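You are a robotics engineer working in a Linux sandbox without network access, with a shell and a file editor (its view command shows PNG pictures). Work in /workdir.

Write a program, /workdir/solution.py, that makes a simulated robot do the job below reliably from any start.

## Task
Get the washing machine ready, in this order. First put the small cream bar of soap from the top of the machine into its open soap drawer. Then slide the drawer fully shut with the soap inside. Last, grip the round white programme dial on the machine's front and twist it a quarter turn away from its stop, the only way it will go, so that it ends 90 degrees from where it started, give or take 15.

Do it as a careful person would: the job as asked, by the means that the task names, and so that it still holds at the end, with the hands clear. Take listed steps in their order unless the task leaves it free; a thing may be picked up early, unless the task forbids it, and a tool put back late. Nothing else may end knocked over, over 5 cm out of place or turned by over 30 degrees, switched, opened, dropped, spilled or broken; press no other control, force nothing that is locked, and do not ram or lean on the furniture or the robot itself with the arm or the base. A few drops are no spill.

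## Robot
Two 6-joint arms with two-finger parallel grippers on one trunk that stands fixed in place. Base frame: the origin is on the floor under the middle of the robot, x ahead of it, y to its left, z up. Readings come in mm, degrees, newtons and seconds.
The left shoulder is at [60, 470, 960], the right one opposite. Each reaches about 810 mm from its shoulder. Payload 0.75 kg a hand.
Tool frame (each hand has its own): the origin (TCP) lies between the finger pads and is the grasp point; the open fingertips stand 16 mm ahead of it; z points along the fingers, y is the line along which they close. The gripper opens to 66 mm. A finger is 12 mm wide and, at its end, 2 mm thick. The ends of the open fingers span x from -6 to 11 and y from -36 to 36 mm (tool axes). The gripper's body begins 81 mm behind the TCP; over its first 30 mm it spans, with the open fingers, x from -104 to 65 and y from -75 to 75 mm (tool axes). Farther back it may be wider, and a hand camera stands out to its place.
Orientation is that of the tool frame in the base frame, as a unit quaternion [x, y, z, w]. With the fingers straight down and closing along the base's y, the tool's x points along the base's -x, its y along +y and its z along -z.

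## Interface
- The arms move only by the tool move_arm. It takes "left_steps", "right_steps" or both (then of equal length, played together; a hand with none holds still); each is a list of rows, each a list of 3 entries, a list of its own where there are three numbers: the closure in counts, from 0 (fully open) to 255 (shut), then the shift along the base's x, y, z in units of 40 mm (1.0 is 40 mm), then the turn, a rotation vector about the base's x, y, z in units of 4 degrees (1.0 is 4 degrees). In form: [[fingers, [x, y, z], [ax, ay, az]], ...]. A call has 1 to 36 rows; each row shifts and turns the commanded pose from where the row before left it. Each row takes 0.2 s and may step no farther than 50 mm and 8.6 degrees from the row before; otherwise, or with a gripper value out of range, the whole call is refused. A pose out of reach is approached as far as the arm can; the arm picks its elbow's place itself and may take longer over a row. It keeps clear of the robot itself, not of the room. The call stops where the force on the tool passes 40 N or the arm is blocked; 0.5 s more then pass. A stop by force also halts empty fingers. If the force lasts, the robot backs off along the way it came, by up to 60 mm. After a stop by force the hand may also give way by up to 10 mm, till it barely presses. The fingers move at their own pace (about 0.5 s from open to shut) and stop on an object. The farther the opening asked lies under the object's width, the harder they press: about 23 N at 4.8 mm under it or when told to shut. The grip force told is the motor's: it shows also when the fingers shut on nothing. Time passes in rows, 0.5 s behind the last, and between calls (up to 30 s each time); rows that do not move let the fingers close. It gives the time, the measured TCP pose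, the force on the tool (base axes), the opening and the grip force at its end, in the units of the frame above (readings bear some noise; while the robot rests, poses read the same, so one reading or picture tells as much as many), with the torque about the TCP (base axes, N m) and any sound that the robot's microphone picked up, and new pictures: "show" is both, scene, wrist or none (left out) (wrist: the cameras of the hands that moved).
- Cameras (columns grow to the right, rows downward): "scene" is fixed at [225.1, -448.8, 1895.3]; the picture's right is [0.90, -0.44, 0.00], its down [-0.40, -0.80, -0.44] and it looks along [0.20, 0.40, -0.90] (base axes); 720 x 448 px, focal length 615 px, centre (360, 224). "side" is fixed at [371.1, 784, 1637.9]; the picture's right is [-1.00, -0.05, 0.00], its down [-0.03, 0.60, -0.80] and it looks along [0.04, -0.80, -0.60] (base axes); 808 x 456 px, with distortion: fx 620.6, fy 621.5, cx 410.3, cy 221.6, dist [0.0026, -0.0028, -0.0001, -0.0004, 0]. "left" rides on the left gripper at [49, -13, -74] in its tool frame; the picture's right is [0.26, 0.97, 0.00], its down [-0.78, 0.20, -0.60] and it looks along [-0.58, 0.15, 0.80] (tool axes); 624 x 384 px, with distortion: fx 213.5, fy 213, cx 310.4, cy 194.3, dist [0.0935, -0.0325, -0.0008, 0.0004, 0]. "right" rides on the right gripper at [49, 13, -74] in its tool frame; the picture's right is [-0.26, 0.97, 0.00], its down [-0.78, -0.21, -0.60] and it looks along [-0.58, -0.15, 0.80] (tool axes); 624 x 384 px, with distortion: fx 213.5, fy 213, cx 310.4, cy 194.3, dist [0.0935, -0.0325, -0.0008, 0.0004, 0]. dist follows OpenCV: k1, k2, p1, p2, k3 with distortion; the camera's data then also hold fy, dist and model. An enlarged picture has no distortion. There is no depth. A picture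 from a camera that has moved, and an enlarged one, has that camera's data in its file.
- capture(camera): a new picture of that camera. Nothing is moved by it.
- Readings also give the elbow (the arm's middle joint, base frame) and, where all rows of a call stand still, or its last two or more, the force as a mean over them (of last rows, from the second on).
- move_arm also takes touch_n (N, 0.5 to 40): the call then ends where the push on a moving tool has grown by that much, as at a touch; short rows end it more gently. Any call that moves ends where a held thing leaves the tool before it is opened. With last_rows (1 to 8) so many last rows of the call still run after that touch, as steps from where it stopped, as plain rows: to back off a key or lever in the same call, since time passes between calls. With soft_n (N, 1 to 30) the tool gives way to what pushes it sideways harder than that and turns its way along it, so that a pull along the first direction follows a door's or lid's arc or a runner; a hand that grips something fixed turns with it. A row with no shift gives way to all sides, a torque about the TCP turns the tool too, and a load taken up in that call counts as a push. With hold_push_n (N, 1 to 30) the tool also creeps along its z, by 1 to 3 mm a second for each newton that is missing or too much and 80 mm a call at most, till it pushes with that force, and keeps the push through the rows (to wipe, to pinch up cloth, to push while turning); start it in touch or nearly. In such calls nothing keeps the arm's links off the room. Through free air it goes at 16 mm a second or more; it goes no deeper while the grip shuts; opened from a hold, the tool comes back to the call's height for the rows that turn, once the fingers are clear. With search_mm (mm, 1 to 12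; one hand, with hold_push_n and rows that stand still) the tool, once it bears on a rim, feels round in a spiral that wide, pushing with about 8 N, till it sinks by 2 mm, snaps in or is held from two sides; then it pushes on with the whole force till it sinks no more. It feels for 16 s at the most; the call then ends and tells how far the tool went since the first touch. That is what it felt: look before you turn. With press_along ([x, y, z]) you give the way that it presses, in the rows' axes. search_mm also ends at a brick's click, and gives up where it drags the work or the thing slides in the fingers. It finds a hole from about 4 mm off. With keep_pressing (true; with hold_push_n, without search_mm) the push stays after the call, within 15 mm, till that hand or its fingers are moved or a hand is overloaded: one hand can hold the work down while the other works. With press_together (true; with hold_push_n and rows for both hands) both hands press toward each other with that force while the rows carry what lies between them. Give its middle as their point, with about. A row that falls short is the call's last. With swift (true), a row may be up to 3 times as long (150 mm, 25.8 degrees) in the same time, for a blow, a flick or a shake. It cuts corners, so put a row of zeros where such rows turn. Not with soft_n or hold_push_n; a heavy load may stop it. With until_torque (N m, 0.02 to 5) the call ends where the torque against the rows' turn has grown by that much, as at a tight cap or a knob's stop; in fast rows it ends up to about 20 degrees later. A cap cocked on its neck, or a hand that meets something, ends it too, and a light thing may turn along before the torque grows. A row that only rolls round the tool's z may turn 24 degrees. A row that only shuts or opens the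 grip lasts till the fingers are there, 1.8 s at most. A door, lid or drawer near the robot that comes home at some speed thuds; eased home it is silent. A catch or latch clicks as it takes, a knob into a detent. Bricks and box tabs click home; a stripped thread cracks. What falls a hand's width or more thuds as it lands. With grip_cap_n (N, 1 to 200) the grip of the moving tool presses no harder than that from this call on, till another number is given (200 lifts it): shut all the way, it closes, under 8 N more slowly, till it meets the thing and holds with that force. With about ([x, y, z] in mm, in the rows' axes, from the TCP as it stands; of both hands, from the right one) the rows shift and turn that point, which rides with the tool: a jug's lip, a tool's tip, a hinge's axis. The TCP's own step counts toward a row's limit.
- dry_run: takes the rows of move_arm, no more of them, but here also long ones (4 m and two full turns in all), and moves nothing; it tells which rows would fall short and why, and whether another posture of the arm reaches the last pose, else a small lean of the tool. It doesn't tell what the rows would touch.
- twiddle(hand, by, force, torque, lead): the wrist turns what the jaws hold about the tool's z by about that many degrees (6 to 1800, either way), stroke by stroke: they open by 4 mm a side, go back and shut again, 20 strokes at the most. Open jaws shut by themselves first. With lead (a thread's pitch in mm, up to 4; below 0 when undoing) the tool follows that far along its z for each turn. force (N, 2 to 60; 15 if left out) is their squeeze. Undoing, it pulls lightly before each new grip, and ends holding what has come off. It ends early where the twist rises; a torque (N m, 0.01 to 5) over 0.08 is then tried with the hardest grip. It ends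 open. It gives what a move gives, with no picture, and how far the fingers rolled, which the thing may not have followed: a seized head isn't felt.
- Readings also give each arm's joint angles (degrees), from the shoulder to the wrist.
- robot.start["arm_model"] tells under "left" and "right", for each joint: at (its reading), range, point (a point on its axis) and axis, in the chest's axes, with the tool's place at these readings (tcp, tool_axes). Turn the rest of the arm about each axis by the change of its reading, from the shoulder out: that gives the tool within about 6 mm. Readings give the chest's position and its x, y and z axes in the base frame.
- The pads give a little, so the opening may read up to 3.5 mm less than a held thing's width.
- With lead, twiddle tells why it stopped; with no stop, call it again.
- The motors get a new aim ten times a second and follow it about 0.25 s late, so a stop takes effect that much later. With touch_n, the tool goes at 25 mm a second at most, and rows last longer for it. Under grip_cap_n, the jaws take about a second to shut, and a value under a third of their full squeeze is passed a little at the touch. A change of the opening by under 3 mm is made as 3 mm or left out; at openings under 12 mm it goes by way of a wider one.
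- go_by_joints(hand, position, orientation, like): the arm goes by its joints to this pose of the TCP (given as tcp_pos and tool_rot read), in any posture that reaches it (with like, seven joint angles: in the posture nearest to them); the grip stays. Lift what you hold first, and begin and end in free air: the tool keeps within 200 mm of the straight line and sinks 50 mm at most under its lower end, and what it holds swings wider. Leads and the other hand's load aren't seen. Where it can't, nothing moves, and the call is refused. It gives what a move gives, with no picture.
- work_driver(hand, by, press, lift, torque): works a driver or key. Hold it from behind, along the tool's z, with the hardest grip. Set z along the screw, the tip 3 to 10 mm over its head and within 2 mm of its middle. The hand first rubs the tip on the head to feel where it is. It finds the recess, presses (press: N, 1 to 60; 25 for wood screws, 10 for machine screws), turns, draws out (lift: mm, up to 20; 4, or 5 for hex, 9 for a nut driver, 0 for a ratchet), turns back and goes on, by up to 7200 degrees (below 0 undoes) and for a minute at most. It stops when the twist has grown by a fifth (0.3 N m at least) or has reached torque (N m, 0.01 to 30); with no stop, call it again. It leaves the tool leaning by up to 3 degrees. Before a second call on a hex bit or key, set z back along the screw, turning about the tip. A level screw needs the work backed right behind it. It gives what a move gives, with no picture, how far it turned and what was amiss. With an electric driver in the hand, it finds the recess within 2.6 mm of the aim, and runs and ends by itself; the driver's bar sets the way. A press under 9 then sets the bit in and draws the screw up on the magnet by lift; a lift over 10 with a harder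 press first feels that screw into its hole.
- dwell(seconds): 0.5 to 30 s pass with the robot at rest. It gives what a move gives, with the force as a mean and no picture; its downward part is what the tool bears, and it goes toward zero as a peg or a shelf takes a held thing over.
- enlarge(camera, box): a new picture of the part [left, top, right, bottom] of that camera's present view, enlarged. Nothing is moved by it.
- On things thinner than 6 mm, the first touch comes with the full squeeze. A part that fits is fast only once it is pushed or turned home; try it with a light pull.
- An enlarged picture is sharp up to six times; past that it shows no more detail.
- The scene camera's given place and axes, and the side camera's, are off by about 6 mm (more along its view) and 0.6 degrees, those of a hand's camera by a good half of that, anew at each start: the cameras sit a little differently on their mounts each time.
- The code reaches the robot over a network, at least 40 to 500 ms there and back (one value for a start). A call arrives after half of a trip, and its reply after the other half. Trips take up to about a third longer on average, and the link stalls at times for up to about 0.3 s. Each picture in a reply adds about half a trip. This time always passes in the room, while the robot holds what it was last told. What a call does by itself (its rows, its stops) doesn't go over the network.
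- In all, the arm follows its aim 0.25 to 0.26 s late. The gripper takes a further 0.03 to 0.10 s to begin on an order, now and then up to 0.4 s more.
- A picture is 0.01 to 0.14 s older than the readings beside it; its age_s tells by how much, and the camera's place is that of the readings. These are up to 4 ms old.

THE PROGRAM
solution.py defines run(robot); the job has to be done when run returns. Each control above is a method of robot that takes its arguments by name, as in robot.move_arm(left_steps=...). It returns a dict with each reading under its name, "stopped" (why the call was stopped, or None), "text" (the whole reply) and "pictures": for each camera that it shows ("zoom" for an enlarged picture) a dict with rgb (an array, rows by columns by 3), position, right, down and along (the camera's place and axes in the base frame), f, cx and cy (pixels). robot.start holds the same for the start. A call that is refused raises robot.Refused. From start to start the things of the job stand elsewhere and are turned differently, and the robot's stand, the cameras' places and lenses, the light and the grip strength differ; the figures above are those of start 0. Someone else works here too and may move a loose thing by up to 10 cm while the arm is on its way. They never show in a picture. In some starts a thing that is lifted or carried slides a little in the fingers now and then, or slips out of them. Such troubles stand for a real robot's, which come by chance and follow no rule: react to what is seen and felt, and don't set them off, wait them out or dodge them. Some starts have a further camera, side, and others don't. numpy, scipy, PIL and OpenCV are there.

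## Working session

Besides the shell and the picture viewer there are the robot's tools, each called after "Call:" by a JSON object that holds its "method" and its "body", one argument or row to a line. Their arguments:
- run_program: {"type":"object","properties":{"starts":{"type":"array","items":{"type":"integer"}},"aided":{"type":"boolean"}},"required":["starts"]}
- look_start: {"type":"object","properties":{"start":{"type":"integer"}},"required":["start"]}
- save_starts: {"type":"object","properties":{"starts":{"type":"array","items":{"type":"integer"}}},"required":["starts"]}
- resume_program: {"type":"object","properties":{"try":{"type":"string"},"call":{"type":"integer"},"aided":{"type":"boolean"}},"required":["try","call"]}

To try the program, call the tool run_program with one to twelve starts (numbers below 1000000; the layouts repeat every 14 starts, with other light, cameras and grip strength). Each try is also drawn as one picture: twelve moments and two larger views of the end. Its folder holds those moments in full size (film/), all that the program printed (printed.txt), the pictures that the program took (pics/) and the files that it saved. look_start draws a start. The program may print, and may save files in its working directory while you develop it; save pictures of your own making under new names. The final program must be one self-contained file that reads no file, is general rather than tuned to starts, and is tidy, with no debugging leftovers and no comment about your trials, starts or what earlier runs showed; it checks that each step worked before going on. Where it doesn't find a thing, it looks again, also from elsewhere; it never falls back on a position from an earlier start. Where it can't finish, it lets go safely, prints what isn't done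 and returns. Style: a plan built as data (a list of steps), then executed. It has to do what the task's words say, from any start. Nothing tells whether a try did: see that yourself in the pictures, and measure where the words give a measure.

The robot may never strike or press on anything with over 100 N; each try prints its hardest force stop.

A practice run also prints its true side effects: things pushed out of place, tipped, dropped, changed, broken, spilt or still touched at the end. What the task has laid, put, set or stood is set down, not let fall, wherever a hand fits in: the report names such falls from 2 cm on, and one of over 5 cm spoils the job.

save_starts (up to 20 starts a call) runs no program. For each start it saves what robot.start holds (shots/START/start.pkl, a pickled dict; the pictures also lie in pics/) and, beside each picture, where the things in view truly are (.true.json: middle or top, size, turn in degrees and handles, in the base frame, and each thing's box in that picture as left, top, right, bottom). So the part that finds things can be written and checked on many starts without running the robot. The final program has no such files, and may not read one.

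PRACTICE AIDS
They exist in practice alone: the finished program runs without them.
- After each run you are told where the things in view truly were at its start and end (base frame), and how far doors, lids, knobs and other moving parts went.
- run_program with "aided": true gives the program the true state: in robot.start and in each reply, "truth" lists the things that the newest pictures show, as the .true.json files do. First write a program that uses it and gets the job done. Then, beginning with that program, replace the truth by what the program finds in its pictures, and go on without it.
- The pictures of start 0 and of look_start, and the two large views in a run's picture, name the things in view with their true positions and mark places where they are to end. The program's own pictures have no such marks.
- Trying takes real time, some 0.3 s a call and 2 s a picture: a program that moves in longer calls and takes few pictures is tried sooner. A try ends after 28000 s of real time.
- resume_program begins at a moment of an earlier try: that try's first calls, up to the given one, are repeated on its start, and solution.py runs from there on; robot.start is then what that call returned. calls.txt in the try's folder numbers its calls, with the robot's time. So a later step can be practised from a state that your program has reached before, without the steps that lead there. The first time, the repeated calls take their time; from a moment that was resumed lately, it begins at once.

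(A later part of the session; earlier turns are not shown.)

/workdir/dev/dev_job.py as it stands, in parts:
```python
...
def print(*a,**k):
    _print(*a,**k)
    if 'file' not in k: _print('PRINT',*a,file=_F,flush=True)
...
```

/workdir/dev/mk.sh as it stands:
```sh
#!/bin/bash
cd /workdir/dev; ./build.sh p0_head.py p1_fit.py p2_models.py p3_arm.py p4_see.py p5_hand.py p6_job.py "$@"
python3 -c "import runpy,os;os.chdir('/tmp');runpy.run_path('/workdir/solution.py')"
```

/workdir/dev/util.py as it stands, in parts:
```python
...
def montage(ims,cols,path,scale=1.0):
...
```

Call:
{"method": "run_program", "body": {
  "starts": [3001,255,257,1000,279,265],
  "aided": true
}}

```text
start 3001: the program ran to its end; ended at 249 s after 122 calls; force stops 0; side effects: none; picture: runs/044_start3001/film.png
truly, at the start (base frame, mm): guest soap middle [644.0, -184.0, 860.0], turned -34.0 degrees; washing machine soap drawer middle [387.0, 15.0, 770.0], slid to 170.0 (shut 0.0, open 200.0); washing machine program dial middle [466.0, -165.0, 776.0], turned to 0.0 degrees (shut 0.0, open 315.0); washing powder cup middle [635.0, 72.0, 905.0], turned -90.0 degrees; washing machine power button middle [474.0, -320.0, 760.0], slid to -0.0 (shut 0.0, open 2.0); washing machine start button middle [474.0, -425.0, 760.0], slid to -0.0 (shut 0.0, open 2.0)
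truly, at the end (base frame, mm): guest soap middle [570.0, 60.0, 751.0], turned -178.0 degrees; washing machine soap drawer middle [557.0, 15.0, 770.0], slid to -0.0 (shut 0.0, open 200.0); washing machine program dial middle [466.0, -165.0, 776.0], turned to 90.5 degrees (shut 0.0, open 315.0); washing machine power button middle [474.0, -320.0, 760.0], slid to -0.0 (shut 0.0, open 2.0); washing machine start button middle [474.0, -425.0, 760.0], slid to -0.0 (shut 0.0, open 2.0); washing powder cup middle [635.0, 72.0, 905.0], turned -90.0 degrees
truly, parts that move: washing machine soap drawer slides from 0 (shut) to 200 (open) mm: 170 at the start, 0 to 173.1 on the way, -0 at the end; washing machine program dial turns from 0 (shut) to 315 (open) degrees: 0 at the start, 0 to 91 on the way, 90.5 at the end; washing machine power button slides from 0 (shut) to 2 (open) mm: -0 at the start, -0 to -0 on the way, -0 at the end; washing machine start button slides from 0 (shut) to 2 (open) mm: -0 at the start, -0 to -0 on the way, -0 at the end; washing machine drum turns from 0 (shut) to 120 (open) degrees: 0 at the start, 0 to 0 on the way, 0 at the end; washing machine door turns from 0 (shut) to 130 (open) degrees: 0 at the start, 0 to 0 on the way, 0 at the end
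take the soap: the soap is no longer seen where it lay
take the soap: the soap is no longer seen where it lay
The soap is in the drawer, the drawer is shut and the dial is turned.

start 255: the program ran to its end; ended at 162 s after 83 calls; force stops 0; side effects: none; picture: runs/044_start255/film.png
truly, at the start (base frame, mm): guest soap middle [636.0, -283.0, 860.0], turned 120.0 degrees; washing machine soap drawer middle [437.0, 15.0, 770.0], slid to 170.0 (shut 0.0, open 200.0); washing machine program dial middle [516.0, -165.0, 776.0], turned to 0.0 degrees (shut 0.0, open 315.0); washing powder cup middle [557.0, 10.0, 905.0], turned -90.0 degrees
truly, at the end (base frame, mm): guest soap middle [619.0, 61.0, 751.0], turned 0.0 degrees; washing machine soap drawer middle [607.0, 15.0, 770.0], slid to -0.0 (shut 0.0, open 200.0); washing machine program dial middle [516.0, -165.0, 776.0], turned to 90.0 degrees (shut 0.0, open 315.0); washing machine power button middle [524.0, -320.0, 760.0], slid to -0.0 (shut 0.0, open 2.0); washing powder cup middle [557.0, 10.0, 905.0], turned -90.0 degrees; washing machine start button middle [524.0, -425.0, 760.0], slid to -0.0 (shut 0.0, open 2.0)
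truly, parts that move: washing machine soap drawer slides from 0 (shut) to 200 (open) mm: 170 at the start, -0 to 170 on the way, -0 at the end; washing machine program dial turns from 0 (shut) to 315 (open) degrees: 0 at the start, 0 to 92.3 on the way, 90 at the end; washing machine power button slides from 0 (shut) to 2 (open) mm: -0 at the start, -0 to -0 on the way, -0 at the end; washing machine start button slides from 0 (shut) to 2 (open) mm: -0 at the start, -0 to -0 on the way, -0 at the end; washing machine door turns from 0 (shut) to 130 (open) degrees: 0 at the start, 0 to 0 on the way, 0 at the end
The soap is in the drawer, the drawer is shut and the dial is turned.

start 257: the program ran to its end; ended at 186 s after 92 calls; force stops 0; side effects: none; picture: runs/044_start257/film.png
truly, at the start (base frame, mm): guest soap middle [644.0, -184.0, 860.0], turned -34.0 degrees; washing machine soap drawer middle [387.0, 15.0, 770.0], slid to 170.0 (shut 0.0, open 200.0); washing machine program dial middle [466.0, -165.0, 776.0], turned to 0.0 degrees (shut 0.0, open 315.0); washing powder cup middle [635.0, 72.0, 905.0], turned -90.0 degrees; washing machine power button middle [474.0, -320.0, 760.0], slid to -0.0 (shut 0.0, open 2.0)
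truly, at the end (base frame, mm): guest soap middle [567.0, 59.0, 751.0], turned -177.0 degrees; washing machine soap drawer middle [557.0, 15.0, 770.0], slid to -0.0 (shut 0.0, open 200.0); washing machine program dial middle [466.0, -165.0, 776.0], turned to 90.1 degrees (shut 0.0, open 315.0); washing machine power button middle [474.0, -320.0, 760.0], slid to -0.0 (shut 0.0, open 2.0); washing machine start button middle [474.0, -425.0, 760.0], slid to -0.0 (shut 0.0, open 2.0); washing powder cup middle [635.0, 72.0, 905.0], turned -90.0 degrees
truly, parts that move: washing machine soap drawer slides from 0 (shut) to 200 (open) mm: 170 at the start, -0 to 171 on the way, -0 at the end; washing machine program dial turns from 0 (shut) to 315 (open) degrees: 0 at the start, 0 to 91.5 on the way, 90.1 at the end; washing machine power button slides from 0 (shut) to 2 (open) mm: -0 at the start, -0 to -0 on the way, -0 at the end; washing machine start button slides from 0 (shut) to 2 (open) mm: -0 at the start, -0 to -0 on the way, -0 at the end; washing machine door turns from 0 (shut) to 130 (open) degrees: 0 at the start, 0 to 0 on the way, 0 at the end
take the soap: the soap is no longer seen where it lay
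The soap is in the drawer, the drawer is shut and the dial is turned.

start 1000: the program ran to its end; ended at 155 s after 78 calls; force stops 0; side effects: none; picture: runs/044_start1000/film.png
truly, at the start (base frame, mm): guest soap middle [571.0, -103.0, 860.0], turned -56.0 degrees; washing machine soap drawer middle [387.0, 16.0, 770.0], slid to 170.0 (shut 0.0, open 200.0); washing machine program dial middle [466.0, -165.0, 776.0], turned to 0.0 degrees (shut 0.0, open 315.0); washing powder cup middle [529.0, 10.0, 905.0], turned -90.0 degrees; washing machine power button middle [474.0, -320.0, 760.0], slid to -0.0 (shut 0.0, open 2.0)
truly, at the end (base frame, mm): guest soap middle [568.0, 60.0, 751.0], turned -179.0 degrees; washing machine soap drawer middle [557.0, 16.0, 770.0], slid to -0.0 (shut 0.0, open 200.0); washing machine program dial middle [466.0, -165.0, 776.0], turned to 90.7 degrees (shut 0.0, open 315.0); washing machine power button middle [474.0, -320.0, 760.0], slid to -0.0 (shut 0.0, open 2.0); washing powder cup middle [529.0, 10.0, 905.0], turned -90.0 degrees; washing machine start button middle [474.0, -425.0, 760.0], slid to -0.0 (shut 0.0, open 2.0)
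truly, parts that move: washing machine soap drawer slides from 0 (shut) to 200 (open) mm: 170 at the start, -0 to 171.6 on the way, -0 at the end; washing machine program dial turns from 0 (shut) to 315 (open) degrees: 0 at the start, 0 to 90.7 on the way, 90.7 at the end; washing machine power button slides from 0 (shut) to 2 (open) mm: -0 at the start, -0 to -0 on the way, -0 at the end; washing machine start button slides from 0 (shut) to 2 (open) mm: -0 at the start, -0 to -0 on the way, -0 at the end; washing machine door turns from 0 (shut) to 130 (open) degrees: 0 at the start, 0 to 0 on the way, 0 at the end
The soap is in the drawer, the drawer is shut and the dial is turned.

start 279: the program ran to its end; ended at 175 s after 81 calls; force stops 0; side effects: none; picture: runs/044_start279/film.png
truly, at the start (base frame, mm): guest soap middle [614.0, -126.0, 860.0], turned 158.0 degrees; washing machine soap drawer middle [437.0, 15.0, 770.0], slid to 170.0 (shut 0.0, open 200.0); washing machine program dial middle [516.0, -165.0, 776.0], turned to 0.0 degrees (shut 0.0, open 315.0); washing powder cup middle [584.0, 10.0, 905.0], turned -90.0 degrees; washing machine power button middle [524.0, -320.0, 760.0], slid to -0.0 (shut 0.0, open 2.0)
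truly, at the end (base frame, mm): guest soap middle [620.0, 59.0, 751.0], turned 0.0 degrees; washing machine soap drawer middle [607.0, 15.0, 770.0], slid to -0.0 (shut 0.0, open 200.0); washing machine program dial middle [516.0, -165.0, 776.0], turned to 90.5 degrees (shut 0.0, open 315.0); washing machine power button middle [524.0, -320.0, 760.0], slid to -0.0 (shut 0.0, open 2.0); washing powder cup middle [584.0, 10.0, 905.0], turned -90.0 degrees; washing machine start button middle [524.0, -425.0, 760.0], slid to -0.0 (shut 0.0, open 2.0)
truly, parts that move: washing machine soap drawer slides from 0 (shut) to 200 (open) mm: 170 at the start, -0 to 171.9 on the way, -0 at the end; washing machine program dial turns from 0 (shut) to 315 (open) degrees: 0 at the start, 0 to 91 on the way, 90.5 at the end; washing machine power button slides from 0 (shut) to 2 (open) mm: -0 at the start, -0 to -0 on the way, -0 at the end; washing machine start button slides from 0 (shut) to 2 (open) mm: -0 at the start, -0 to -0 on the way, -0 at the end; washing machine door turns from 0 (shut) to 130 (open) degrees: 0 at the start, 0 to 0 on the way, 0 at the end
The soap is in the drawer, the drawer is shut and the dial is turned.

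start 265: the program ran to its end; ended at 199 s after 98 calls; force stops 0; side effects: none; picture: runs/044_start265/film.png
truly, at the start (base frame, mm): guest soap middle [614.0, -126.0, 860.0], turned 158.0 degrees; washing machine soap drawer middle [437.0, 16.0, 770.0], slid to 170.0 (shut 0.0, open 200.0); washing machine program dial middle [516.0, -165.0, 776.0], turned to 0.0 degrees (shut 0.0, open 315.0); washing powder cup middle [584.0, 10.0, 905.0], turned -90.0 degrees
truly, at the end (base frame, mm): guest soap middle [618.0, 57.0, 751.0], turned -1.0 degrees; washing machine soap drawer middle [607.0, 16.0, 770.0], slid to -0.0 (shut 0.0, open 200.0); washing machine program dial middle [516.0, -165.0, 776.0], turned to 89.7 degrees (shut 0.0, open 315.0); washing machine power button middle [524.0, -320.0, 760.0], slid to -0.0 (shut 0.0, open 2.0); washing powder cup middle [584.0, 10.0, 905.0], turned -90.0 degrees; washing machine start button middle [524.0, -425.0, 760.0], slid to -0.0 (shut 0.0, open 2.0)
truly, parts that move: washing machine soap drawer slides from 0 (shut) to 200 (open) mm: 170 at the start, -0 to 170 on the way, -0 at the end; washing machine program dial turns from 0 (shut) to 315 (open) degrees: 0 at the start, 0 to 92.1 on the way, 89.7 at the end; washing machine power button slides from 0 (shut) to 2 (open) mm: -0 at the start, -0 to -0 on the way, -0 at the end; washing machine start button slides from 0 (shut) to 2 (open) mm: -0 at the start, -0 to -0 on the way, -0 at the end; washing machine door turns from 0 (shut) to 130 (open) degrees: 0 at the start, 0 to 0 on the way, 0 at the end
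take the soap: the soap is no longer seen where it lay
The soap is in the drawer, the drawer is shut and the dial is turned.
```

```bash
cd /workdir/dev && ./mk.sh; for s in 3001 257 265; do echo "### $s"; grep -v "inch\|reply\|^  drive" ../runs/044_start$s/dev.txt | cut -c1-170 | sed -n '8,/put the soap/p' | grep -v "^==\|locate"; done
```

```text
### 3001
look 1 find_soap/take_soap hand [ -58.7  -29.7 1027.8] gap 65.9 mount [ 0.1 -0.7  0.9]
  spot (array([171.2, -18.8]), np.float64(56.1), array([ 0.3, -0. , -0.1])) lastfit 0.64 n 81 true (array([168., -19., 860.]), 56.0, 0)
  touch take pitch 36 skew 0 d 664 rel 29 st 541 room 127
look 2 see_soap_again/close_in hand [129.5 -84.  962.4] gap 65.9 mount [ 0.1 -0.7  0.9]
  spot (array([178. , -22.1]), np.float64(56.0), array([-4.9, -0.2,  0.3])) lastfit 0.45 n 73 true (array([168., -19., 860.]), 56.0, 0)
  touch take pitch 36 skew 0 d 668 rel 29 st 546 room 120
look 3 see_soap_again/close_in hand [152.3 -56.1 908.2] gap 65.9 mount [ 0.1 -0.6  0.8]
  spot None lastfit 0.06 n 70 true (array([264., -33., 860.]), 59.0, 0)
look 4 see_soap_again/close_in hand [152.3 -56.1 908.2] gap 65.9 mount [ 0.1 -0.6  0.8]
  spot None lastfit 0.16 n 72 true (array([264., -33., 860.]), 59.0, 0)
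look 5 see_soap_again/close_in hand [152.3 -56.1 908.2] gap 65.9 mount [ 0.1 -0.6  0.8]
  spot None lastfit 0.00 n 69 true (array([264., -33., 860.]), 59.0, 0)
PRINT take the soap: the soap is no longer seen where it lay
look 6 find_soap/take_soap hand [ -62.6  -31.5 1025.5] gap 65.9 mount [ 0.1 -0.6  0.8]
  spot None lastfit 0.17 n 81 true (array([264., -33., 860.]), 59.0, 0)
  spot (array([263.4, -33.8]), np.float64(58.7), array([0., 0., 0.])) lastfit 0.93 n 90 true (array([264., -33., 860.]), 59.0, 0)
  touch fetch pitch 59 skew -12 d 741 rel 36 st 552 room 59
look 7 see_soap_again/close_in hand [ 192.4 -113.   946.9] gap 65.9 mount [ 0.1 -0.6  0.8]
  spot None lastfit 0.36 n 71 true (array([264., -33., 860.]), 59.0, 0)
look 8 see_soap_again/close_in hand [ 192.4 -113.   946.9] gap 65.9 mount [ 0.1 -0.6  0.8]
  spot None lastfit 0.31 n 71 true (array([264., -33., 860.]), 59.0, 0)
look 9 see_soap_again/close_in hand [ 192.4 -113.   946.9] gap 65.9 mount [ 0.1 -0.6  0.8]
  spot None lastfit 0.37 n 71 true (array([264., -33., 860.]), 59.0, 0)
PRINT take the soap: the soap is no longer seen where it lay
look 10 find_soap/take_soap hand [ -58.7  -26.7 1030.2] gap 65.9 mount [ 0.1 -0.6  0.8]
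  spot (array([270.3, -32.6]), np.float64(58.8), array([ 0.6, -0. , -0.2])) lastfit 0.91 n 81 true (array([264., -33., 860.]), 59.0, 0)
  touch fetch pitch 59 skew -24 d 748 rel 36 st 548 room 64
look 11 see_soap_again/close_in hand [195.  -91.2 960.6] gap 65.9 mount [ 0.1 -0.6  0.8]
  spot (array([278.2, -39.5]), np.float64(57.5), array([-1.2,  0.2,  0.8])) lastfit 0.48 n 76 true (array([264., -33., 860.]), 59.0, 0)
  touch fetch pitch 59 skew -24 d 752 rel 35 st 551 room 56
look 12 see_soap_again/close_in hand [227.5 -82.  903.5] gap 65.9 mount [ 0.1 -0.6  0.8]
  spot (array([278.6, -47.2]), np.float64(57.5), array([-0.6, -0.3,  0.1])) lastfit 0.48 n 68 true (array([264., -33., 860.]), 59.0, 0)
  grip [-3.8  0.  26.4] ang 31.8 gap 50.5 21.2
look 13 find_soap/take_soap hand [ -62.1  -25.2 1024.1] gap 65.9 mount [ 0.1 -0.6  0.8]
  spot None lastfit 0.43 n 37 true (array([ 181., -110.,  860.]), 54.0, 0)
  spot (array([ 180.2, -110.8]), np.float64(54.4), array([0., 0., 0.])) lastfit 0.96 n 90 true (array([ 181., -110.,  860.]), 54.0, 0)
  touch take pitch 36 skew 0 d 635 rel 35 st 525 room 103
look 14 see_soap_again/close_in hand [ 135.6 -170.8  962.7] gap 65.9 mount [ 0.1 -0.6  0.8]
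  spot None lastfit 0.42 n 75 true (array([ 181., -110.,  860.]), 54.0, 0)
look 15 see_soap_again/close_in hand [ 135.6 -170.8  962.7] gap 65.9 mount [ 0.1 -0.6  0.8]
  spot (array([ 192.5, -113.8]), np.float64(54.1), array([-6.6,  0.3,  0.2])) lastfit 0.94 n 75 true (array([ 181., -110.,  860.]), 54.0, 0)
  touch take pitch 36 skew 0 d 646 rel 35 st 537 room 91
look 16 see_soap_again/close_in hand [ 164.9 -150.2  908.2] gap 65.9 mount [ 0.1 -0.6  0.8]
  spot (array([ 191.1, -114.2]), np.float64(53.7), array([ 1.4,  0. , -0.1])) lastfit 0.43 n 68 true (array([ 181., -110.,  860.]), 54.0, 0)
look 17 see_soap_again/close_in hand [ 180.9 -125.7  872.6] gap 65.9 mount [ 0.1 -0.6  0.8]
  spot (array([ 189.3, -114.7]), np.float64(53.9), array([-0.1,  0. ,  0. ])) lastfit 0.42 n 59 true (array([ 181., -110.,  860.]), 54.0, 0)
  grip [-3.3  0.  18.3] ang 53.5 gap 47.2 20.8
### 257
look 1 find_soap/take_soap hand [ -59.6  -29.4 1025.1] gap 65.9 mount [-0.3 -4.3 -2.3]
  spot (array([173.2, -18.1]), np.float64(56.4), array([ 1.3,  0. , -0.4])) lastfit 0.92 n 81 true (array([168., -19., 860.]), 56.0, 0)
  touch take pitch 36 skew 0 d 654 rel 30 st 543 room 126
look 2 see_soap_again/close_in hand [131.5 -80.2 966.3] gap 65.9 mount [-0.3 -4.3 -2.3]
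  spot (array([176.3, -22. ]), np.float64(55.9), array([-6.8,  0.8, -0. ])) lastfit 0.97 n 74 true (array([168., -19., 860.]), 56.0, 0)
  touch take pitch 36 skew 0 d 655 rel 30 st 546 room 122
look 3 see_soap_again/close_in hand [150.1 -58.4 909.2] gap 65.9 mount [-0.3 -4.4 -2.4]
  spot None lastfit 0.19 n 65 true (array([122., -51., 860.]), 58.0, 0)
look 4 see_soap_again/close_in hand [150.1 -58.4 909.2] gap 65.9 mount [-0.3 -4.4 -2.4]
  spot None lastfit 0.31 n 62 true (array([122., -51., 860.]), 58.0, 0)
look 5 see_soap_again/close_in hand [150.1 -58.4 909.2] gap 65.9 mount [-0.3 -4.4 -2.4]
  spot None lastfit 0.26 n 66 true (array([122., -51., 860.]), 58.0, 0)
PRINT take the soap: the soap is no longer seen where it lay
look 6 find_soap/take_soap hand [ -61.8  -28.  1026.3] gap 65.9 mount [-0.3 -4.4 -2.4]
  spot (array([125.6, -51.5]), np.float64(58.3), array([ 1.1, -0. , -0.3])) lastfit 0.92 n 80 true (array([122., -51., 860.]), 58.0, 0)
  touch take pitch 36 skew 0 d 596 rel 33 st 491 room 160
look 7 see_soap_again/close_in hand [  85.2 -116.4  964.5] gap 65.9 mount [-0.3 -4.4 -2.4]
  spot (array([133.4, -54.6]), np.float64(57.7), array([-5.5,  0.4,  0.2])) lastfit 0.92 n 74 true (array([122., -51., 860.]), 58.0, 0)
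  touch take pitch 36 skew 0 d 602 rel 33 st 498 room 153
look 8 see_soap_again/close_in hand [109.9 -89.8 912.3] gap 65.9 mount [-0.3 -4.4 -2.4]
  spot (array([131.7, -55.8]), np.float64(57.5), array([0.7, 0.2, 0.2])) lastfit 0.96 n 69 true (array([122., -51., 860.]), 58.0, 0)
look 9 see_soap_again/close_in hand [122.1 -69.2 869.8] gap 65.9 mount [-0.3 -4.4 -2.4]
  spot (array([130.7, -56.4]), np.float64(57.5), array([-0.1,  0. , -0. ])) lastfit 0.82 n 57 true (array([122., -51., 860.]), 58.0, 0)
  grip [-5.4  0.  16.4] ang 53.8 gap 47.0 33.1
### 265
look 1 find_soap/take_soap hand [ -61.   -30.8 1021.3] gap 66.0 mount [ 1.7  1.5 -0.6]
  spot (array([90.4, 40.6]), np.float64(67.1), array([ 0.7,  0.1, -0.2])) lastfit 0.95 n 78 true (array([ 88.,  39., 860.]), 68.0, 0)
  touch take pitch 42 skew 0 d 649 rel 35 st 554 room 46
look 2 see_soap_again/close_in hand [ 55.8 -35.5 961.1] gap 66.0 mount [ 1.7  1.5 -0.6]
  spot (array([87.7, 41.8]), np.float64(67.9), array([-1.4, -0.3,  0.7])) lastfit 0.94 n 71 true (array([ 88.,  39., 860.]), 68.0, 0)
  touch take pitch 42 skew 0 d 647 rel 36 st 551 room 44
look 3 see_soap_again/close_in hand [ 70.2  -4.6 906.6] gap 66.0 mount [ 1.7  1.5 -0.6]
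  spot None lastfit 0.13 n 65 true (array([ 65., -16., 860.]), 68.0, 0)
look 4 see_soap_again/close_in hand [ 70.2  -4.6 906.6] gap 66.0 mount [ 1.7  1.5 -0.6]
  spot None lastfit 0.21 n 67 true (array([ 65., -16., 860.]), 68.0, 0)
look 5 see_soap_again/close_in hand [ 70.2  -4.6 906.6] gap 66.0 mount [ 1.7  1.5 -0.6]
  spot None lastfit 0.21 n 67 true (array([ 65., -16., 860.]), 68.0, 0)
PRINT take the soap: the soap is no longer seen where it lay
look 6 find_soap/take_soap hand [ -63.6  -24.7 1020.2] gap 66.0 mount [ 1.7  1.5 -0.6]
  spot (array([ 67.1, -16.6]), np.float64(68.1), array([ 1.1, -0. , -0.2])) lastfit 0.91 n 84 true (array([ 65., -16., 860.]), 68.0, 0)
  touch take pitch 36 skew 0 d 600 rel 40 st 519 room 96
look 7 see_soap_again/close_in hand [ 36.9 -88.2 967.7] gap 66.0 mount [ 1.7  1.5 -0.6]
  spot (array([ 68.1, -11.2]), np.float64(67.6), array([-2.8,  0.7,  0.4])) lastfit 0.96 n 74 true (array([ 65., -16., 860.]), 68.0, 0)
  touch take pitch 36 skew 0 d 604 rel 39 st 520 room 91
look 8 see_soap_again/close_in hand [ 51.5 -51.7 911.5] gap 66.0 mount [ 1.7  1.5 -0.6]
  spot (array([ 67.5, -12.4]), np.float64(67.6), array([ 1. , -0.3,  0.1])) lastfit 0.92 n 69 true (array([ 65., -16., 860.]), 68.0, 0)
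look 9 see_soap_again/close_in hand [ 61.5 -27.2 872. ] gap 66.0 mount [ 1.7  1.5 -0.6]
  spot (array([ 67.1, -12.9]), np.float64(67.2), array([ 0.1, -0.1,  0. ])) lastfit 0.84 n 58 true (array([ 65., -16., 860.]), 68.0, 0)
  grip [-3.4  0.  20. ] ang 54.1 gap 47.0 32.8
```

```bash
cd /workdir/dev && ./mk.sh && awk 'length>120' ../solution.py; wc -l ../solution.py; grep -n "open(\|pickle\|truth\|note(" ../solution.py
```

```text
1387 ../solution.py
```

Call:
{"method": "run_program", "body": {
  "starts": [4012,4013,4014,4015,4016,4017,4018,4019,4020,4021,4022,4023]
}}

```text
start 4012: the program ran to its end; ended at 160 s after 87 calls; force stops 0; side effects: none; picture: runs/045_start4012/film.png
truly, at the start (base frame, mm): guest soap middle [623.0, -332.0, 860.0], turned -16.0 degrees; washing machine soap drawer middle [387.0, 15.0, 770.0], slid to 170.0 (shut 0.0, open 200.0); washing machine program dial middle [466.0, -165.0, 776.0], turned to 0.0 degrees (shut 0.0, open 315.0); washing powder cup middle [635.0, -63.0, 905.0], turned -90.0 degrees
truly, at the end (base frame, mm): guest soap middle [566.0, 58.0, 751.0], turned 177.0 degrees; washing machine soap drawer middle [557.0, 15.0, 770.0], slid to -0.0 (shut 0.0, open 200.0); washing machine program dial middle [466.0, -165.0, 776.0], turned to 90.0 degrees (shut 0.0, open 315.0); washing machine power button middle [474.0, -320.0, 760.0], slid to -0.0 (shut 0.0, open 2.0); washing powder cup middle [635.0, -63.0, 905.0], turned -90.0 degrees; washing machine start button middle [474.0, -425.0, 760.0], slid to -0.0 (shut 0.0, open 2.0)
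truly, parts that move: washing machine soap drawer slides from 0 (shut) to 200 (open) mm: 170 at the start, -0 to 170 on the way, -0 at the end; washing machine program dial turns from 0 (shut) to 315 (open) degrees: 0 at the start, 0 to 90 on the way, 90 at the end; washing machine power button slides from 0 (shut) to 2 (open) mm: -0 at the start, -0 to -0 on the way, -0 at the end; washing machine start button slides from 0 (shut) to 2 (open) mm: -0 at the start, -0 to -0 on the way, -0 at the end; washing machine door turns from 0 (shut) to 130 (open) degrees: 0 at the start, 0 to 0 on the way, 0 at the end
The soap is in the drawer, the drawer is shut and the dial is turned.

start 4013: the program ran to its end; ended at 157 s after 84 calls; force stops 0; side effects: none; picture: runs/045_start4013/film.png
truly, at the start (base frame, mm): guest soap middle [643.0, -168.0, 860.0], turned 143.0 degrees; washing machine soap drawer middle [437.0, 16.0, 770.0], slid to 170.0 (shut 0.0, open 200.0); washing machine program dial middle [516.0, -165.0, 776.0], turned to 0.0 degrees (shut 0.0, open 315.0); washing machine power button middle [524.0, -320.0, 760.0], slid to -0.0 (shut 0.0, open 2.0); washing machine start button middle [524.0, -425.0, 760.0], slid to -0.0 (shut 0.0, open 2.0); washing powder cup middle [685.0, -59.0, 905.0], turned -90.0 degrees
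truly, at the end (base frame, mm): guest soap middle [615.0, 59.0, 751.0], turned 2.0 degrees; washing machine soap drawer middle [607.0, 16.0, 770.0], slid to -0.0 (shut 0.0, open 200.0); washing machine program dial middle [516.0, -165.0, 776.0], turned to 89.9 degrees (shut 0.0, open 315.0); washing machine power button middle [524.0, -320.0, 760.0], slid to -0.0 (shut 0.0, open 2.0); washing powder cup middle [685.0, -59.0, 905.0], turned -90.0 degrees; washing machine start button middle [524.0, -425.0, 760.0], slid to -0.0 (shut 0.0, open 2.0)
truly, parts that move: washing machine soap drawer slides from 0 (shut) to 200 (open) mm: 170 at the start, -0 to 170 on the way, -0 at the end; washing machine program dial turns from 0 (shut) to 315 (open) degrees: 0 at the start, 0 to 89.9 on the way, 89.9 at the end; washing machine power button slides from 0 (shut) to 2 (open) mm: -0 at the start, -0 to -0 on the way, -0 at the end; washing machine start button slides from 0 (shut) to 2 (open) mm: -0 at the start, -0 to -0 on the way, -0 at the end; washing machine door turns from 0 (shut) to 130 (open) degrees: 0 at the start, 0 to 0 on the way, 0 at the end
The soap is in the drawer, the drawer is shut and the dial is turned.

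start 4014: the program ran to its end; ended at 149 s after 81 calls; force stops 0; side effects: none; picture: runs/045_start4014/film.png
truly, at the start (base frame, mm): guest soap middle [612.0, -296.0, 860.0], turned 39.0 degrees; washing machine soap drawer middle [437.0, 15.0, 770.0], slid to 170.0 (shut 0.0, open 200.0); washing machine program dial middle [516.0, -165.0, 776.0], turned to 0.0 degrees (shut 0.0, open 315.0); washing powder cup middle [556.0, 10.0, 905.0], turned -90.0 degrees; washing machine power button middle [524.0, -320.0, 760.0], slid to -0.0 (shut 0.0, open 2.0)
truly, at the end (base frame, mm): guest soap middle [620.0, 60.0, 751.0], turned 0.0 degrees; washing machine soap drawer middle [607.0, 15.0, 770.0], slid to -0.0 (shut 0.0, open 200.0); washing machine program dial middle [516.0, -165.0, 776.0], turned to 90.1 degrees (shut 0.0, open 315.0); washing powder cup middle [556.0, 10.0, 905.0], turned -90.0 degrees; washing machine power button middle [524.0, -320.0, 760.0], slid to -0.0 (shut 0.0, open 2.0); washing machine start button middle [524.0, -425.0, 760.0], slid to -0.0 (shut 0.0, open 2.0)
truly, parts that move: washing machine soap drawer slides from 0 (shut) to 200 (open) mm: 170 at the start, -0 to 170 on the way, -0 at the end; washing machine program dial turns from 0 (shut) to 315 (open) degrees: 0 at the start, 0 to 91.6 on the way, 90.1 at the end; washing machine power button slides from 0 (shut) to 2 (open) mm: -0 at the start, -0 to -0 on the way, -0 at the end; washing machine start button slides from 0 (shut) to 2 (open) mm: -0 at the start, -0 to -0 on the way, -0 at the end; washing machine door turns from 0 (shut) to 130 (open) degrees: 0 at the start, 0 to 0 on the way, 0 at the end
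The soap is in the drawer, the drawer is shut and the dial is turned.

start 4015: the program ran to its end; ended at 238 s after 110 calls; force stops 0; side effects: none; picture: runs/045_start4015/film.png
truly, at the start (base frame, mm): guest soap middle [609.0, -338.0, 860.0], turned 165.0 degrees; washing machine soap drawer middle [387.0, -34.0, 770.0], slid to 170.0 (shut 0.0, open 200.0); washing machine program dial middle [466.0, -215.0, 776.0], turned to 0.0 degrees (shut 0.0, open 315.0); washing powder cup middle [635.0, -122.0, 905.0], turned -90.0 degrees
truly, at the end (base frame, mm): guest soap middle [554.0, -207.0, 860.0], turned 96.0 degrees; washing machine soap drawer middle [387.0, -34.0, 770.0], slid to 170.0 (shut 0.0, open 200.0); washing machine program dial middle [466.0, -215.0, 776.0], turned to 0.0 degrees (shut 0.0, open 315.0); washing machine power button middle [474.0, -370.0, 760.0], slid to -0.0 (shut 0.0, open 2.0); washing powder cup middle [635.0, -122.0, 905.0], turned -90.0 degrees; washing machine start button middle [474.0, -475.0, 760.0], slid to -0.0 (shut 0.0, open 2.0)
truly, parts that move: washing machine soap drawer slides from 0 (shut) to 200 (open) mm: 170 at the start, 170 to 170 on the way, 170 at the end; washing machine program dial turns from 0 (shut) to 315 (open) degrees: 0 at the start, 0 to 0 on the way, 0 at the end; washing machine power button slides from 0 (shut) to 2 (open) mm: -0 at the start, -0 to -0 on the way, -0 at the end; washing machine start button slides from 0 (shut) to 2 (open) mm: -0 at the start, -0 to -0 on the way, -0 at the end; washing machine door turns from 0 (shut) to 130 (open) degrees: 0 at the start, 0 to 0 on the way, 0 at the end
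put the soap into the drawer: the hand's camera doesn't find the drawer
put the soap into the drawer: the hand's camera doesn't find the drawer
put the soap into the drawer: the hand's camera doesn't find the drawer
put the soap into the drawer: the hand's camera doesn't find the drawer
put the soap into the drawer: the hand's camera doesn't find the drawer
put the soap into the drawer: the hand's camera doesn't find the drawer
put the soap into the drawer: the hand's camera doesn't find the drawer
Not done: take the soap; put the soap into the drawer; shut the drawer; turn the dial a quarter turn

start 4016: the program ran to its end; ended at 147 s after 80 calls; force stops 0; side effects: none; picture: runs/045_start4016/film.png
truly, at the start (base frame, mm): guest soap middle [619.0, -231.0, 860.0], turned 90.0 degrees; washing machine soap drawer middle [437.0, -35.0, 770.0], slid to 170.0 (shut 0.0, open 200.0); washing machine program dial middle [516.0, -215.0, 776.0], turned to 0.0 degrees (shut 0.0, open 315.0); washing machine power button middle [524.0, -370.0, 760.0], slid to -0.0 (shut 0.0, open 2.0); washing powder cup middle [685.0, -7.0, 905.0], turned -90.0 degrees
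truly, at the end (base frame, mm): guest soap middle [617.0, 8.0, 751.0], turned 0.0 degrees; washing machine soap drawer middle [607.0, -35.0, 770.0], slid to -0.0 (shut 0.0, open 200.0); washing machine program dial middle [516.0, -215.0, 776.0], turned to 90.2 degrees (shut 0.0, open 315.0); washing machine power button middle [524.0, -370.0, 760.0], slid to -0.0 (shut 0.0, open 2.0); washing machine start button middle [524.0, -475.0, 760.0], slid to -0.0 (shut 0.0, open 2.0); washing powder cup middle [685.0, -7.0, 905.0], turned -90.0 degrees
truly, parts that move: washing machine soap drawer slides from 0 (shut) to 200 (open) mm: 170 at the start, -0 to 170 on the way, -0 at the end; washing machine program dial turns from 0 (shut) to 315 (open) degrees: 0 at the start, 0 to 91.4 on the way, 90.2 at the end; washing machine power button slides from 0 (shut) to 2 (open) mm: -0 at the start, -0 to -0 on the way, -0 at the end; washing machine start button slides from 0 (shut) to 2 (open) mm: -0 at the start, -0 to -0 on the way, -0 at the end; washing machine door turns from 0 (shut) to 130 (open) degrees: 0 at the start, 0 to 0 on the way, 0 at the end
The soap is in the drawer, the drawer is shut and the dial is turned.

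start 4017: the program ran to its end; ended at 163 s after 81 calls; force stops 0; side effects: none; picture: runs/045_start4017/film.png
truly, at the start (base frame, mm): guest soap middle [614.0, -126.0, 860.0], turned 158.0 degrees; washing machine soap drawer middle [437.0, 16.0, 770.0], slid to 170.0 (shut 0.0, open 200.0); washing machine program dial middle [516.0, -165.0, 776.0], turned to 0.0 degrees (shut 0.0, open 315.0); washing powder cup middle [584.0, 10.0, 905.0], turned -90.0 degrees
truly, at the end (base frame, mm): guest soap middle [621.0, 59.0, 751.0], turned -3.0 degrees; washing machine soap drawer middle [607.0, 16.0, 770.0], slid to -0.0 (shut 0.0, open 200.0); washing machine program dial middle [516.0, -165.0, 776.0], turned to 90.3 degrees (shut 0.0, open 315.0); washing machine power button middle [524.0, -320.0, 760.0], slid to -0.0 (shut 0.0, open 2.0); washing powder cup middle [584.0, 10.0, 905.0], turned -90.0 degrees; washing machine start button middle [524.0, -425.0, 760.0], slid to -0.0 (shut 0.0, open 2.0)
truly, parts that move: washing machine soap drawer slides from 0 (shut) to 200 (open) mm: 170 at the start, -0 to 172.9 on the way, -0 at the end; washing machine program dial turns from 0 (shut) to 315 (open) degrees: 0 at the start, 0 to 91.3 on the way, 90.3 at the end; washing machine power button slides from 0 (shut) to 2 (open) mm: -0 at the start, -0 to -0 on the way, -0 at the end; washing machine start button slides from 0 (shut) to 2 (open) mm: -0 at the start, -0 to -0 on the way, -0 at the end; washing machine door turns from 0 (shut) to 130 (open) degrees: 0 at the start, 0 to 0 on the way, 0 at the end
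The soap is in the drawer, the drawer is shut and the dial is turned.

start 4018: the program ran to its end; ended at 166 s after 85 calls; force stops 0; side effects: none; picture: runs/045_start4018/film.png
truly, at the start (base frame, mm): guest soap middle [683.0, -202.0, 860.0], turned 152.0 degrees; washing machine soap drawer middle [437.0, 16.0, 770.0], slid to 170.0 (shut 0.0, open 200.0); washing machine program dial middle [516.0, -165.0, 776.0], turned to 0.0 degrees (shut 0.0, open 315.0); washing machine power button middle [524.0, -320.0, 760.0], slid to -0.0 (shut 0.0, open 2.0); washing powder cup middle [685.0, 52.0, 905.0], turned -90.0 degrees
truly, at the end (base frame, mm): guest soap middle [615.0, 58.0, 751.0], turned 0.0 degrees; washing machine soap drawer middle [607.0, 16.0, 770.0], slid to -0.0 (shut 0.0, open 200.0); washing machine program dial middle [516.0, -165.0, 776.0], turned to 90.4 degrees (shut 0.0, open 315.0); washing machine power button middle [524.0, -320.0, 760.0], slid to -0.0 (shut 0.0, open 2.0); washing machine start button middle [524.0, -425.0, 760.0], slid to -0.0 (shut 0.0, open 2.0); washing powder cup middle [685.0, 52.0, 905.0], turned -90.0 degrees
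truly, parts that move: washing machine soap drawer slides from 0 (shut) to 200 (open) mm: 170 at the start, -0 to 170 on the way, -0 at the end; washing machine program dial turns from 0 (shut) to 315 (open) degrees: 0 at the start, 0 to 90.4 on the way, 90.4 at the end; washing machine power button slides from 0 (shut) to 2 (open) mm: -0 at the start, -0 to -0 on the way, -0 at the end; washing machine start button slides from 0 (shut) to 2 (open) mm: -0 at the start, -0 to -0 on the way, -0 at the end; washing machine door turns from 0 (shut) to 130 (open) degrees: 0 at the start, 0 to 0 on the way, 0 at the end
The soap is in the drawer, the drawer is shut and the dial is turned.

start 4019: the program ran to its end; ended at 200 s after 93 calls; force stops 0; side effects: none; picture: runs/045_start4019/film.png
truly, at the start (base frame, mm): guest soap middle [726.0, -195.0, 860.0], turned 82.0 degrees; washing machine soap drawer middle [387.0, 15.0, 770.0], slid to 170.0 (shut 0.0, open 200.0); washing machine program dial middle [466.0, -165.0, 776.0], turned to 0.0 degrees (shut 0.0, open 315.0); washing machine power button middle [474.0, -320.0, 760.0], slid to -0.0 (shut 0.0, open 2.0); washing machine start button middle [474.0, -425.0, 760.0], slid to -0.0 (shut 0.0, open 2.0); washing powder cup middle [635.0, 81.0, 905.0], turned -90.0 degrees
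truly, at the end (base frame, mm): guest soap middle [563.0, 59.0, 751.0], turned 6.0 degrees; washing machine soap drawer middle [557.0, 15.0, 770.0], slid to -0.0 (shut 0.0, open 200.0); washing machine program dial middle [466.0, -165.0, 776.0], turned to 90.0 degrees (shut 0.0, open 315.0); washing machine power button middle [474.0, -320.0, 760.0], slid to -0.0 (shut 0.0, open 2.0); washing machine start button middle [474.0, -425.0, 760.0], slid to -0.0 (shut 0.0, open 2.0); washing powder cup middle [635.0, 81.0, 905.0], turned -90.0 degrees
truly, parts that move: washing machine soap drawer slides from 0 (shut) to 200 (open) mm: 170 at the start, -0 to 170 on the way, -0 at the end; washing machine program dial turns from 0 (shut) to 315 (open) degrees: 0 at the start, 0 to 90 on the way, 90 at the end; washing machine power button slides from 0 (shut) to 2 (open) mm: -0 at the start, -0 to -0 on the way, -0 at the end; washing machine start button slides from 0 (shut) to 2 (open) mm: -0 at the start, -0 to -0 on the way, -0 at the end; washing machine door turns from 0 (shut) to 130 (open) degrees: 0 at the start, 0 to 0 on the way, 0 at the end
The soap is in the drawer, the drawer is shut and the dial is turned.

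start 4020: the program ran to its end; ended at 166 s after 71 calls; force stops 0; side effects: none; picture: runs/045_start4020/film.png
truly, at the start (base frame, mm): guest soap middle [661.0, -287.0, 860.0], turned 44.0 degrees; washing machine soap drawer middle [487.0, -35.0, 770.0], slid to 170.0 (shut 0.0, open 200.0); washing machine program dial middle [566.0, -215.0, 776.0], turned to 0.0 degrees (shut 0.0, open 315.0)
truly, at the end (base frame, mm): guest soap middle [670.0, 8.0, 751.0], turned -4.0 degrees; washing machine soap drawer middle [657.0, -35.0, 770.0], slid to -0.0 (shut 0.0, open 200.0); washing machine program dial middle [566.0, -215.0, 776.0], turned to 89.9 degrees (shut 0.0, open 315.0); washing machine power button middle [574.0, -370.0, 760.0], slid to -0.0 (shut 0.0, open 2.0); washing machine start button middle [574.0, -475.0, 760.0], slid to -0.0 (shut 0.0, open 2.0); washing powder cup middle [735.0, 5.0, 905.0], turned -90.0 degrees
truly, parts that move: washing machine soap drawer slides from 0 (shut) to 200 (open) mm: 170 at the start, -0 to 172 on the way, -0 at the end; washing machine program dial turns from 0 (shut) to 315 (open) degrees: 0 at the start, 0 to 90 on the way, 89.9 at the end; washing machine power button slides from 0 (shut) to 2 (open) mm: -0 at the start, -0 to -0 on the way, -0 at the end; washing machine start button slides from 0 (shut) to 2 (open) mm: -0 at the start, -0 to -0 on the way, -0 at the end; washing machine door turns from 0 (shut) to 130 (open) degrees: 0 at the start, 0 to 0 on the way, 0 at the end
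The soap is in the drawer, the drawer is shut and the dial is turned.

start 4021: the program ran to its end; ended at 148 s after 86 calls; force stops 0; side effects: none; picture: runs/045_start4021/film.png
truly, at the start (base frame, mm): guest soap middle [636.0, -283.0, 860.0], turned 120.0 degrees; washing machine soap drawer middle [437.0, 16.0, 770.0], slid to 170.0 (shut 0.0, open 200.0); washing machine program dial middle [516.0, -165.0, 776.0], turned to 0.0 degrees (shut 0.0, open 315.0); washing powder cup middle [557.0, 10.0, 905.0], turned -90.0 degrees
truly, at the end (base frame, mm): guest soap middle [621.0, 57.0, 751.0], turned 1.0 degrees; washing machine soap drawer middle [607.0, 16.0, 770.0], slid to -0.0 (shut 0.0, open 200.0); washing machine program dial middle [516.0, -165.0, 776.0], turned to 89.9 degrees (shut 0.0, open 315.0); washing machine power button middle [524.0, -320.0, 760.0], slid to -0.0 (shut 0.0, open 2.0); washing powder cup middle [557.0, 10.0, 905.0], turned -90.0 degrees; washing machine start button middle [524.0, -425.0, 760.0], slid to -0.0 (shut 0.0, open 2.0)
truly, parts that move: washing machine soap drawer slides from 0 (shut) to 200 (open) mm: 170 at the start, -0 to 170 on the way, -0 at the end; washing machine program dial turns from 0 (shut) to 315 (open) degrees: 0 at the start, 0 to 92 on the way, 89.9 at the end; washing machine power button slides from 0 (shut) to 2 (open) mm: -0 at the start, -0 to -0 on the way, -0 at the end; washing machine start button slides from 0 (shut) to 2 (open) mm: -0 at the start, -0 to -0 on the way, -0 at the end; washing machine door turns from 0 (shut) to 130 (open) degrees: 0 at the start, 0 to 0 on the way, 0 at the end
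The soap is in the drawer, the drawer is shut and the dial is turned.

start 4022: the program ran to its end; ended at 160 s after 82 calls; force stops 0; side effects: none; picture: runs/045_start4022/film.png
truly, at the start (base frame, mm): guest soap middle [590.0, -266.0, 860.0], turned 169.0 degrees; washing machine soap drawer middle [387.0, 15.0, 770.0], slid to 170.0 (shut 0.0, open 200.0); washing machine program dial middle [466.0, -165.0, 776.0], turned to 0.0 degrees (shut 0.0, open 315.0); washing powder cup middle [525.0, 10.0, 905.0], turned -90.0 degrees; washing machine power button middle [474.0, -320.0, 760.0], slid to -0.0 (shut 0.0, open 2.0); washing machine start button middle [474.0, -425.0, 760.0], slid to -0.0 (shut 0.0, open 2.0)
truly, at the end (base frame, mm): guest soap middle [568.0, 58.0, 751.0], turned -3.0 degrees; washing machine soap drawer middle [557.0, 15.0, 770.0], slid to -0.0 (shut 0.0, open 200.0); washing machine program dial middle [466.0, -165.0, 776.0], turned to 89.6 degrees (shut 0.0, open 315.0); washing powder cup middle [525.0, 10.0, 905.0], turned -90.0 degrees; washing machine power button middle [474.0, -320.0, 760.0], slid to -0.0 (shut 0.0, open 2.0); washing machine start button middle [474.0, -425.0, 760.0], slid to -0.0 (shut 0.0, open 2.0)
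truly, parts that move: washing machine soap drawer slides from 0 (shut) to 200 (open) mm: 170 at the start, -0 to 170 on the way, -0 at the end; washing machine program dial turns from 0 (shut) to 315 (open) degrees: 0 at the start, 0 to 89.6 on the way, 89.6 at the end; washing machine power button slides from 0 (shut) to 2 (open) mm: -0 at the start, -0 to -0 on the way, -0 at the end; washing machine start button slides from 0 (shut) to 2 (open) mm: -0 at the start, -0 to -0 on the way, -0 at the end; washing machine door turns from 0 (shut) to 130 (open) degrees: 0 at the start, 0 to 0 on the way, 0 at the end
The soap is in the drawer, the drawer is shut and the dial is turned.

start 4023: the program ran to its end; ended at 153 s after 81 calls; force stops 0; side effects: none; picture: runs/045_start4023/film.png
truly, at the start (base frame, mm): guest soap middle [644.0, -184.0, 860.0], turned -34.0 degrees; washing machine soap drawer middle [387.0, 15.0, 770.0], slid to 170.0 (shut 0.0, open 200.0); washing machine program dial middle [466.0, -165.0, 776.0], turned to 0.0 degrees (shut 0.0, open 315.0); washing machine power button middle [474.0, -320.0, 760.0], slid to -0.0 (shut 0.0, open 2.0); washing machine start button middle [474.0, -425.0, 760.0], slid to -0.0 (shut 0.0, open 2.0); washing powder cup middle [635.0, 72.0, 905.0], turned -90.0 degrees
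truly, at the end (base frame, mm): guest soap middle [567.0, 58.0, 751.0], turned -178.0 degrees; washing machine soap drawer middle [557.0, 15.0, 770.0], slid to -0.0 (shut 0.0, open 200.0); washing machine program dial middle [466.0, -165.0, 776.0], turned to 90.5 degrees (shut 0.0, open 315.0); washing machine power button middle [474.0, -320.0, 760.0], slid to -0.0 (shut 0.0, open 2.0); washing machine start button middle [474.0, -425.0, 760.0], slid to -0.0 (shut 0.0, open 2.0); washing powder cup middle [635.0, 72.0, 905.0], turned -90.0 degrees
truly, parts that move: washing machine soap drawer slides from 0 (shut) to 200 (open) mm: 170 at the start, -0 to 170.4 on the way, -0 at the end; washing machine program dial turns from 0 (shut) to 315 (open) degrees: 0 at the start, 0 to 91.1 on the way, 90.5 at the end; washing machine power button slides from 0 (shut) to 2 (open) mm: -0 at the start, -0 to -0 on the way, -0 at the end; washing machine start button slides from 0 (shut) to 2 (open) mm: -0 at the start, -0 to -0 on the way, -0 at the end; washing machine door turns from 0 (shut) to 130 (open) degrees: 0 at the start, 0 to 0 on the way, 0 at the end
The soap is in the drawer, the drawer is shut and the dial is turned.
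```

```bash
cd /workdir/dev && cp ../solution.py final_045.py && python3 - <<'E'
import glob,cv2,sys
from util import montage
fs=sorted(glob.glob('/workdir/runs/045_start4015/pics/*.png'))
print([f.split('/')[-1] for f in fs])
fs=[f for f in fs if 'right' in f][1:12]+[f for f in fs if 'scene' in f][1:2]
ims=[]
for f in fs:
    im=cv2.resize(cv2.imread(f)[...,::-1],(624,384)).copy();cv2.putText(im,f.split('/')[-1],(4,24),0,.9,(255,0,0),2);ims.append(im)
montage(ims,3,'/tmp/m.png',1)
E
./mk.sh dev_log.py dev_job.py
```

```text
['000_left.png', '000_right.png', '000_scene.png', '000_side.png', '004_scene.png', '007_right.png', '009_right.png', '010_scene.png', '013_right.png', '015_right.png', '022_right.png', '031_right.png', '034_right.png', '038_right.png', '046_right.png', '049_right.png', '053_right.png', '061_right.png', '064_right.png', '068_right.png', '075_right.png', '078_right.png', '082_right.png', '088_right.png', '092_right.png', '095_right.png', '103_right.png', '106_right.png', '109_right.png', '116_right.png', '119_right.png', '122_right.png', '131_right.png']
```

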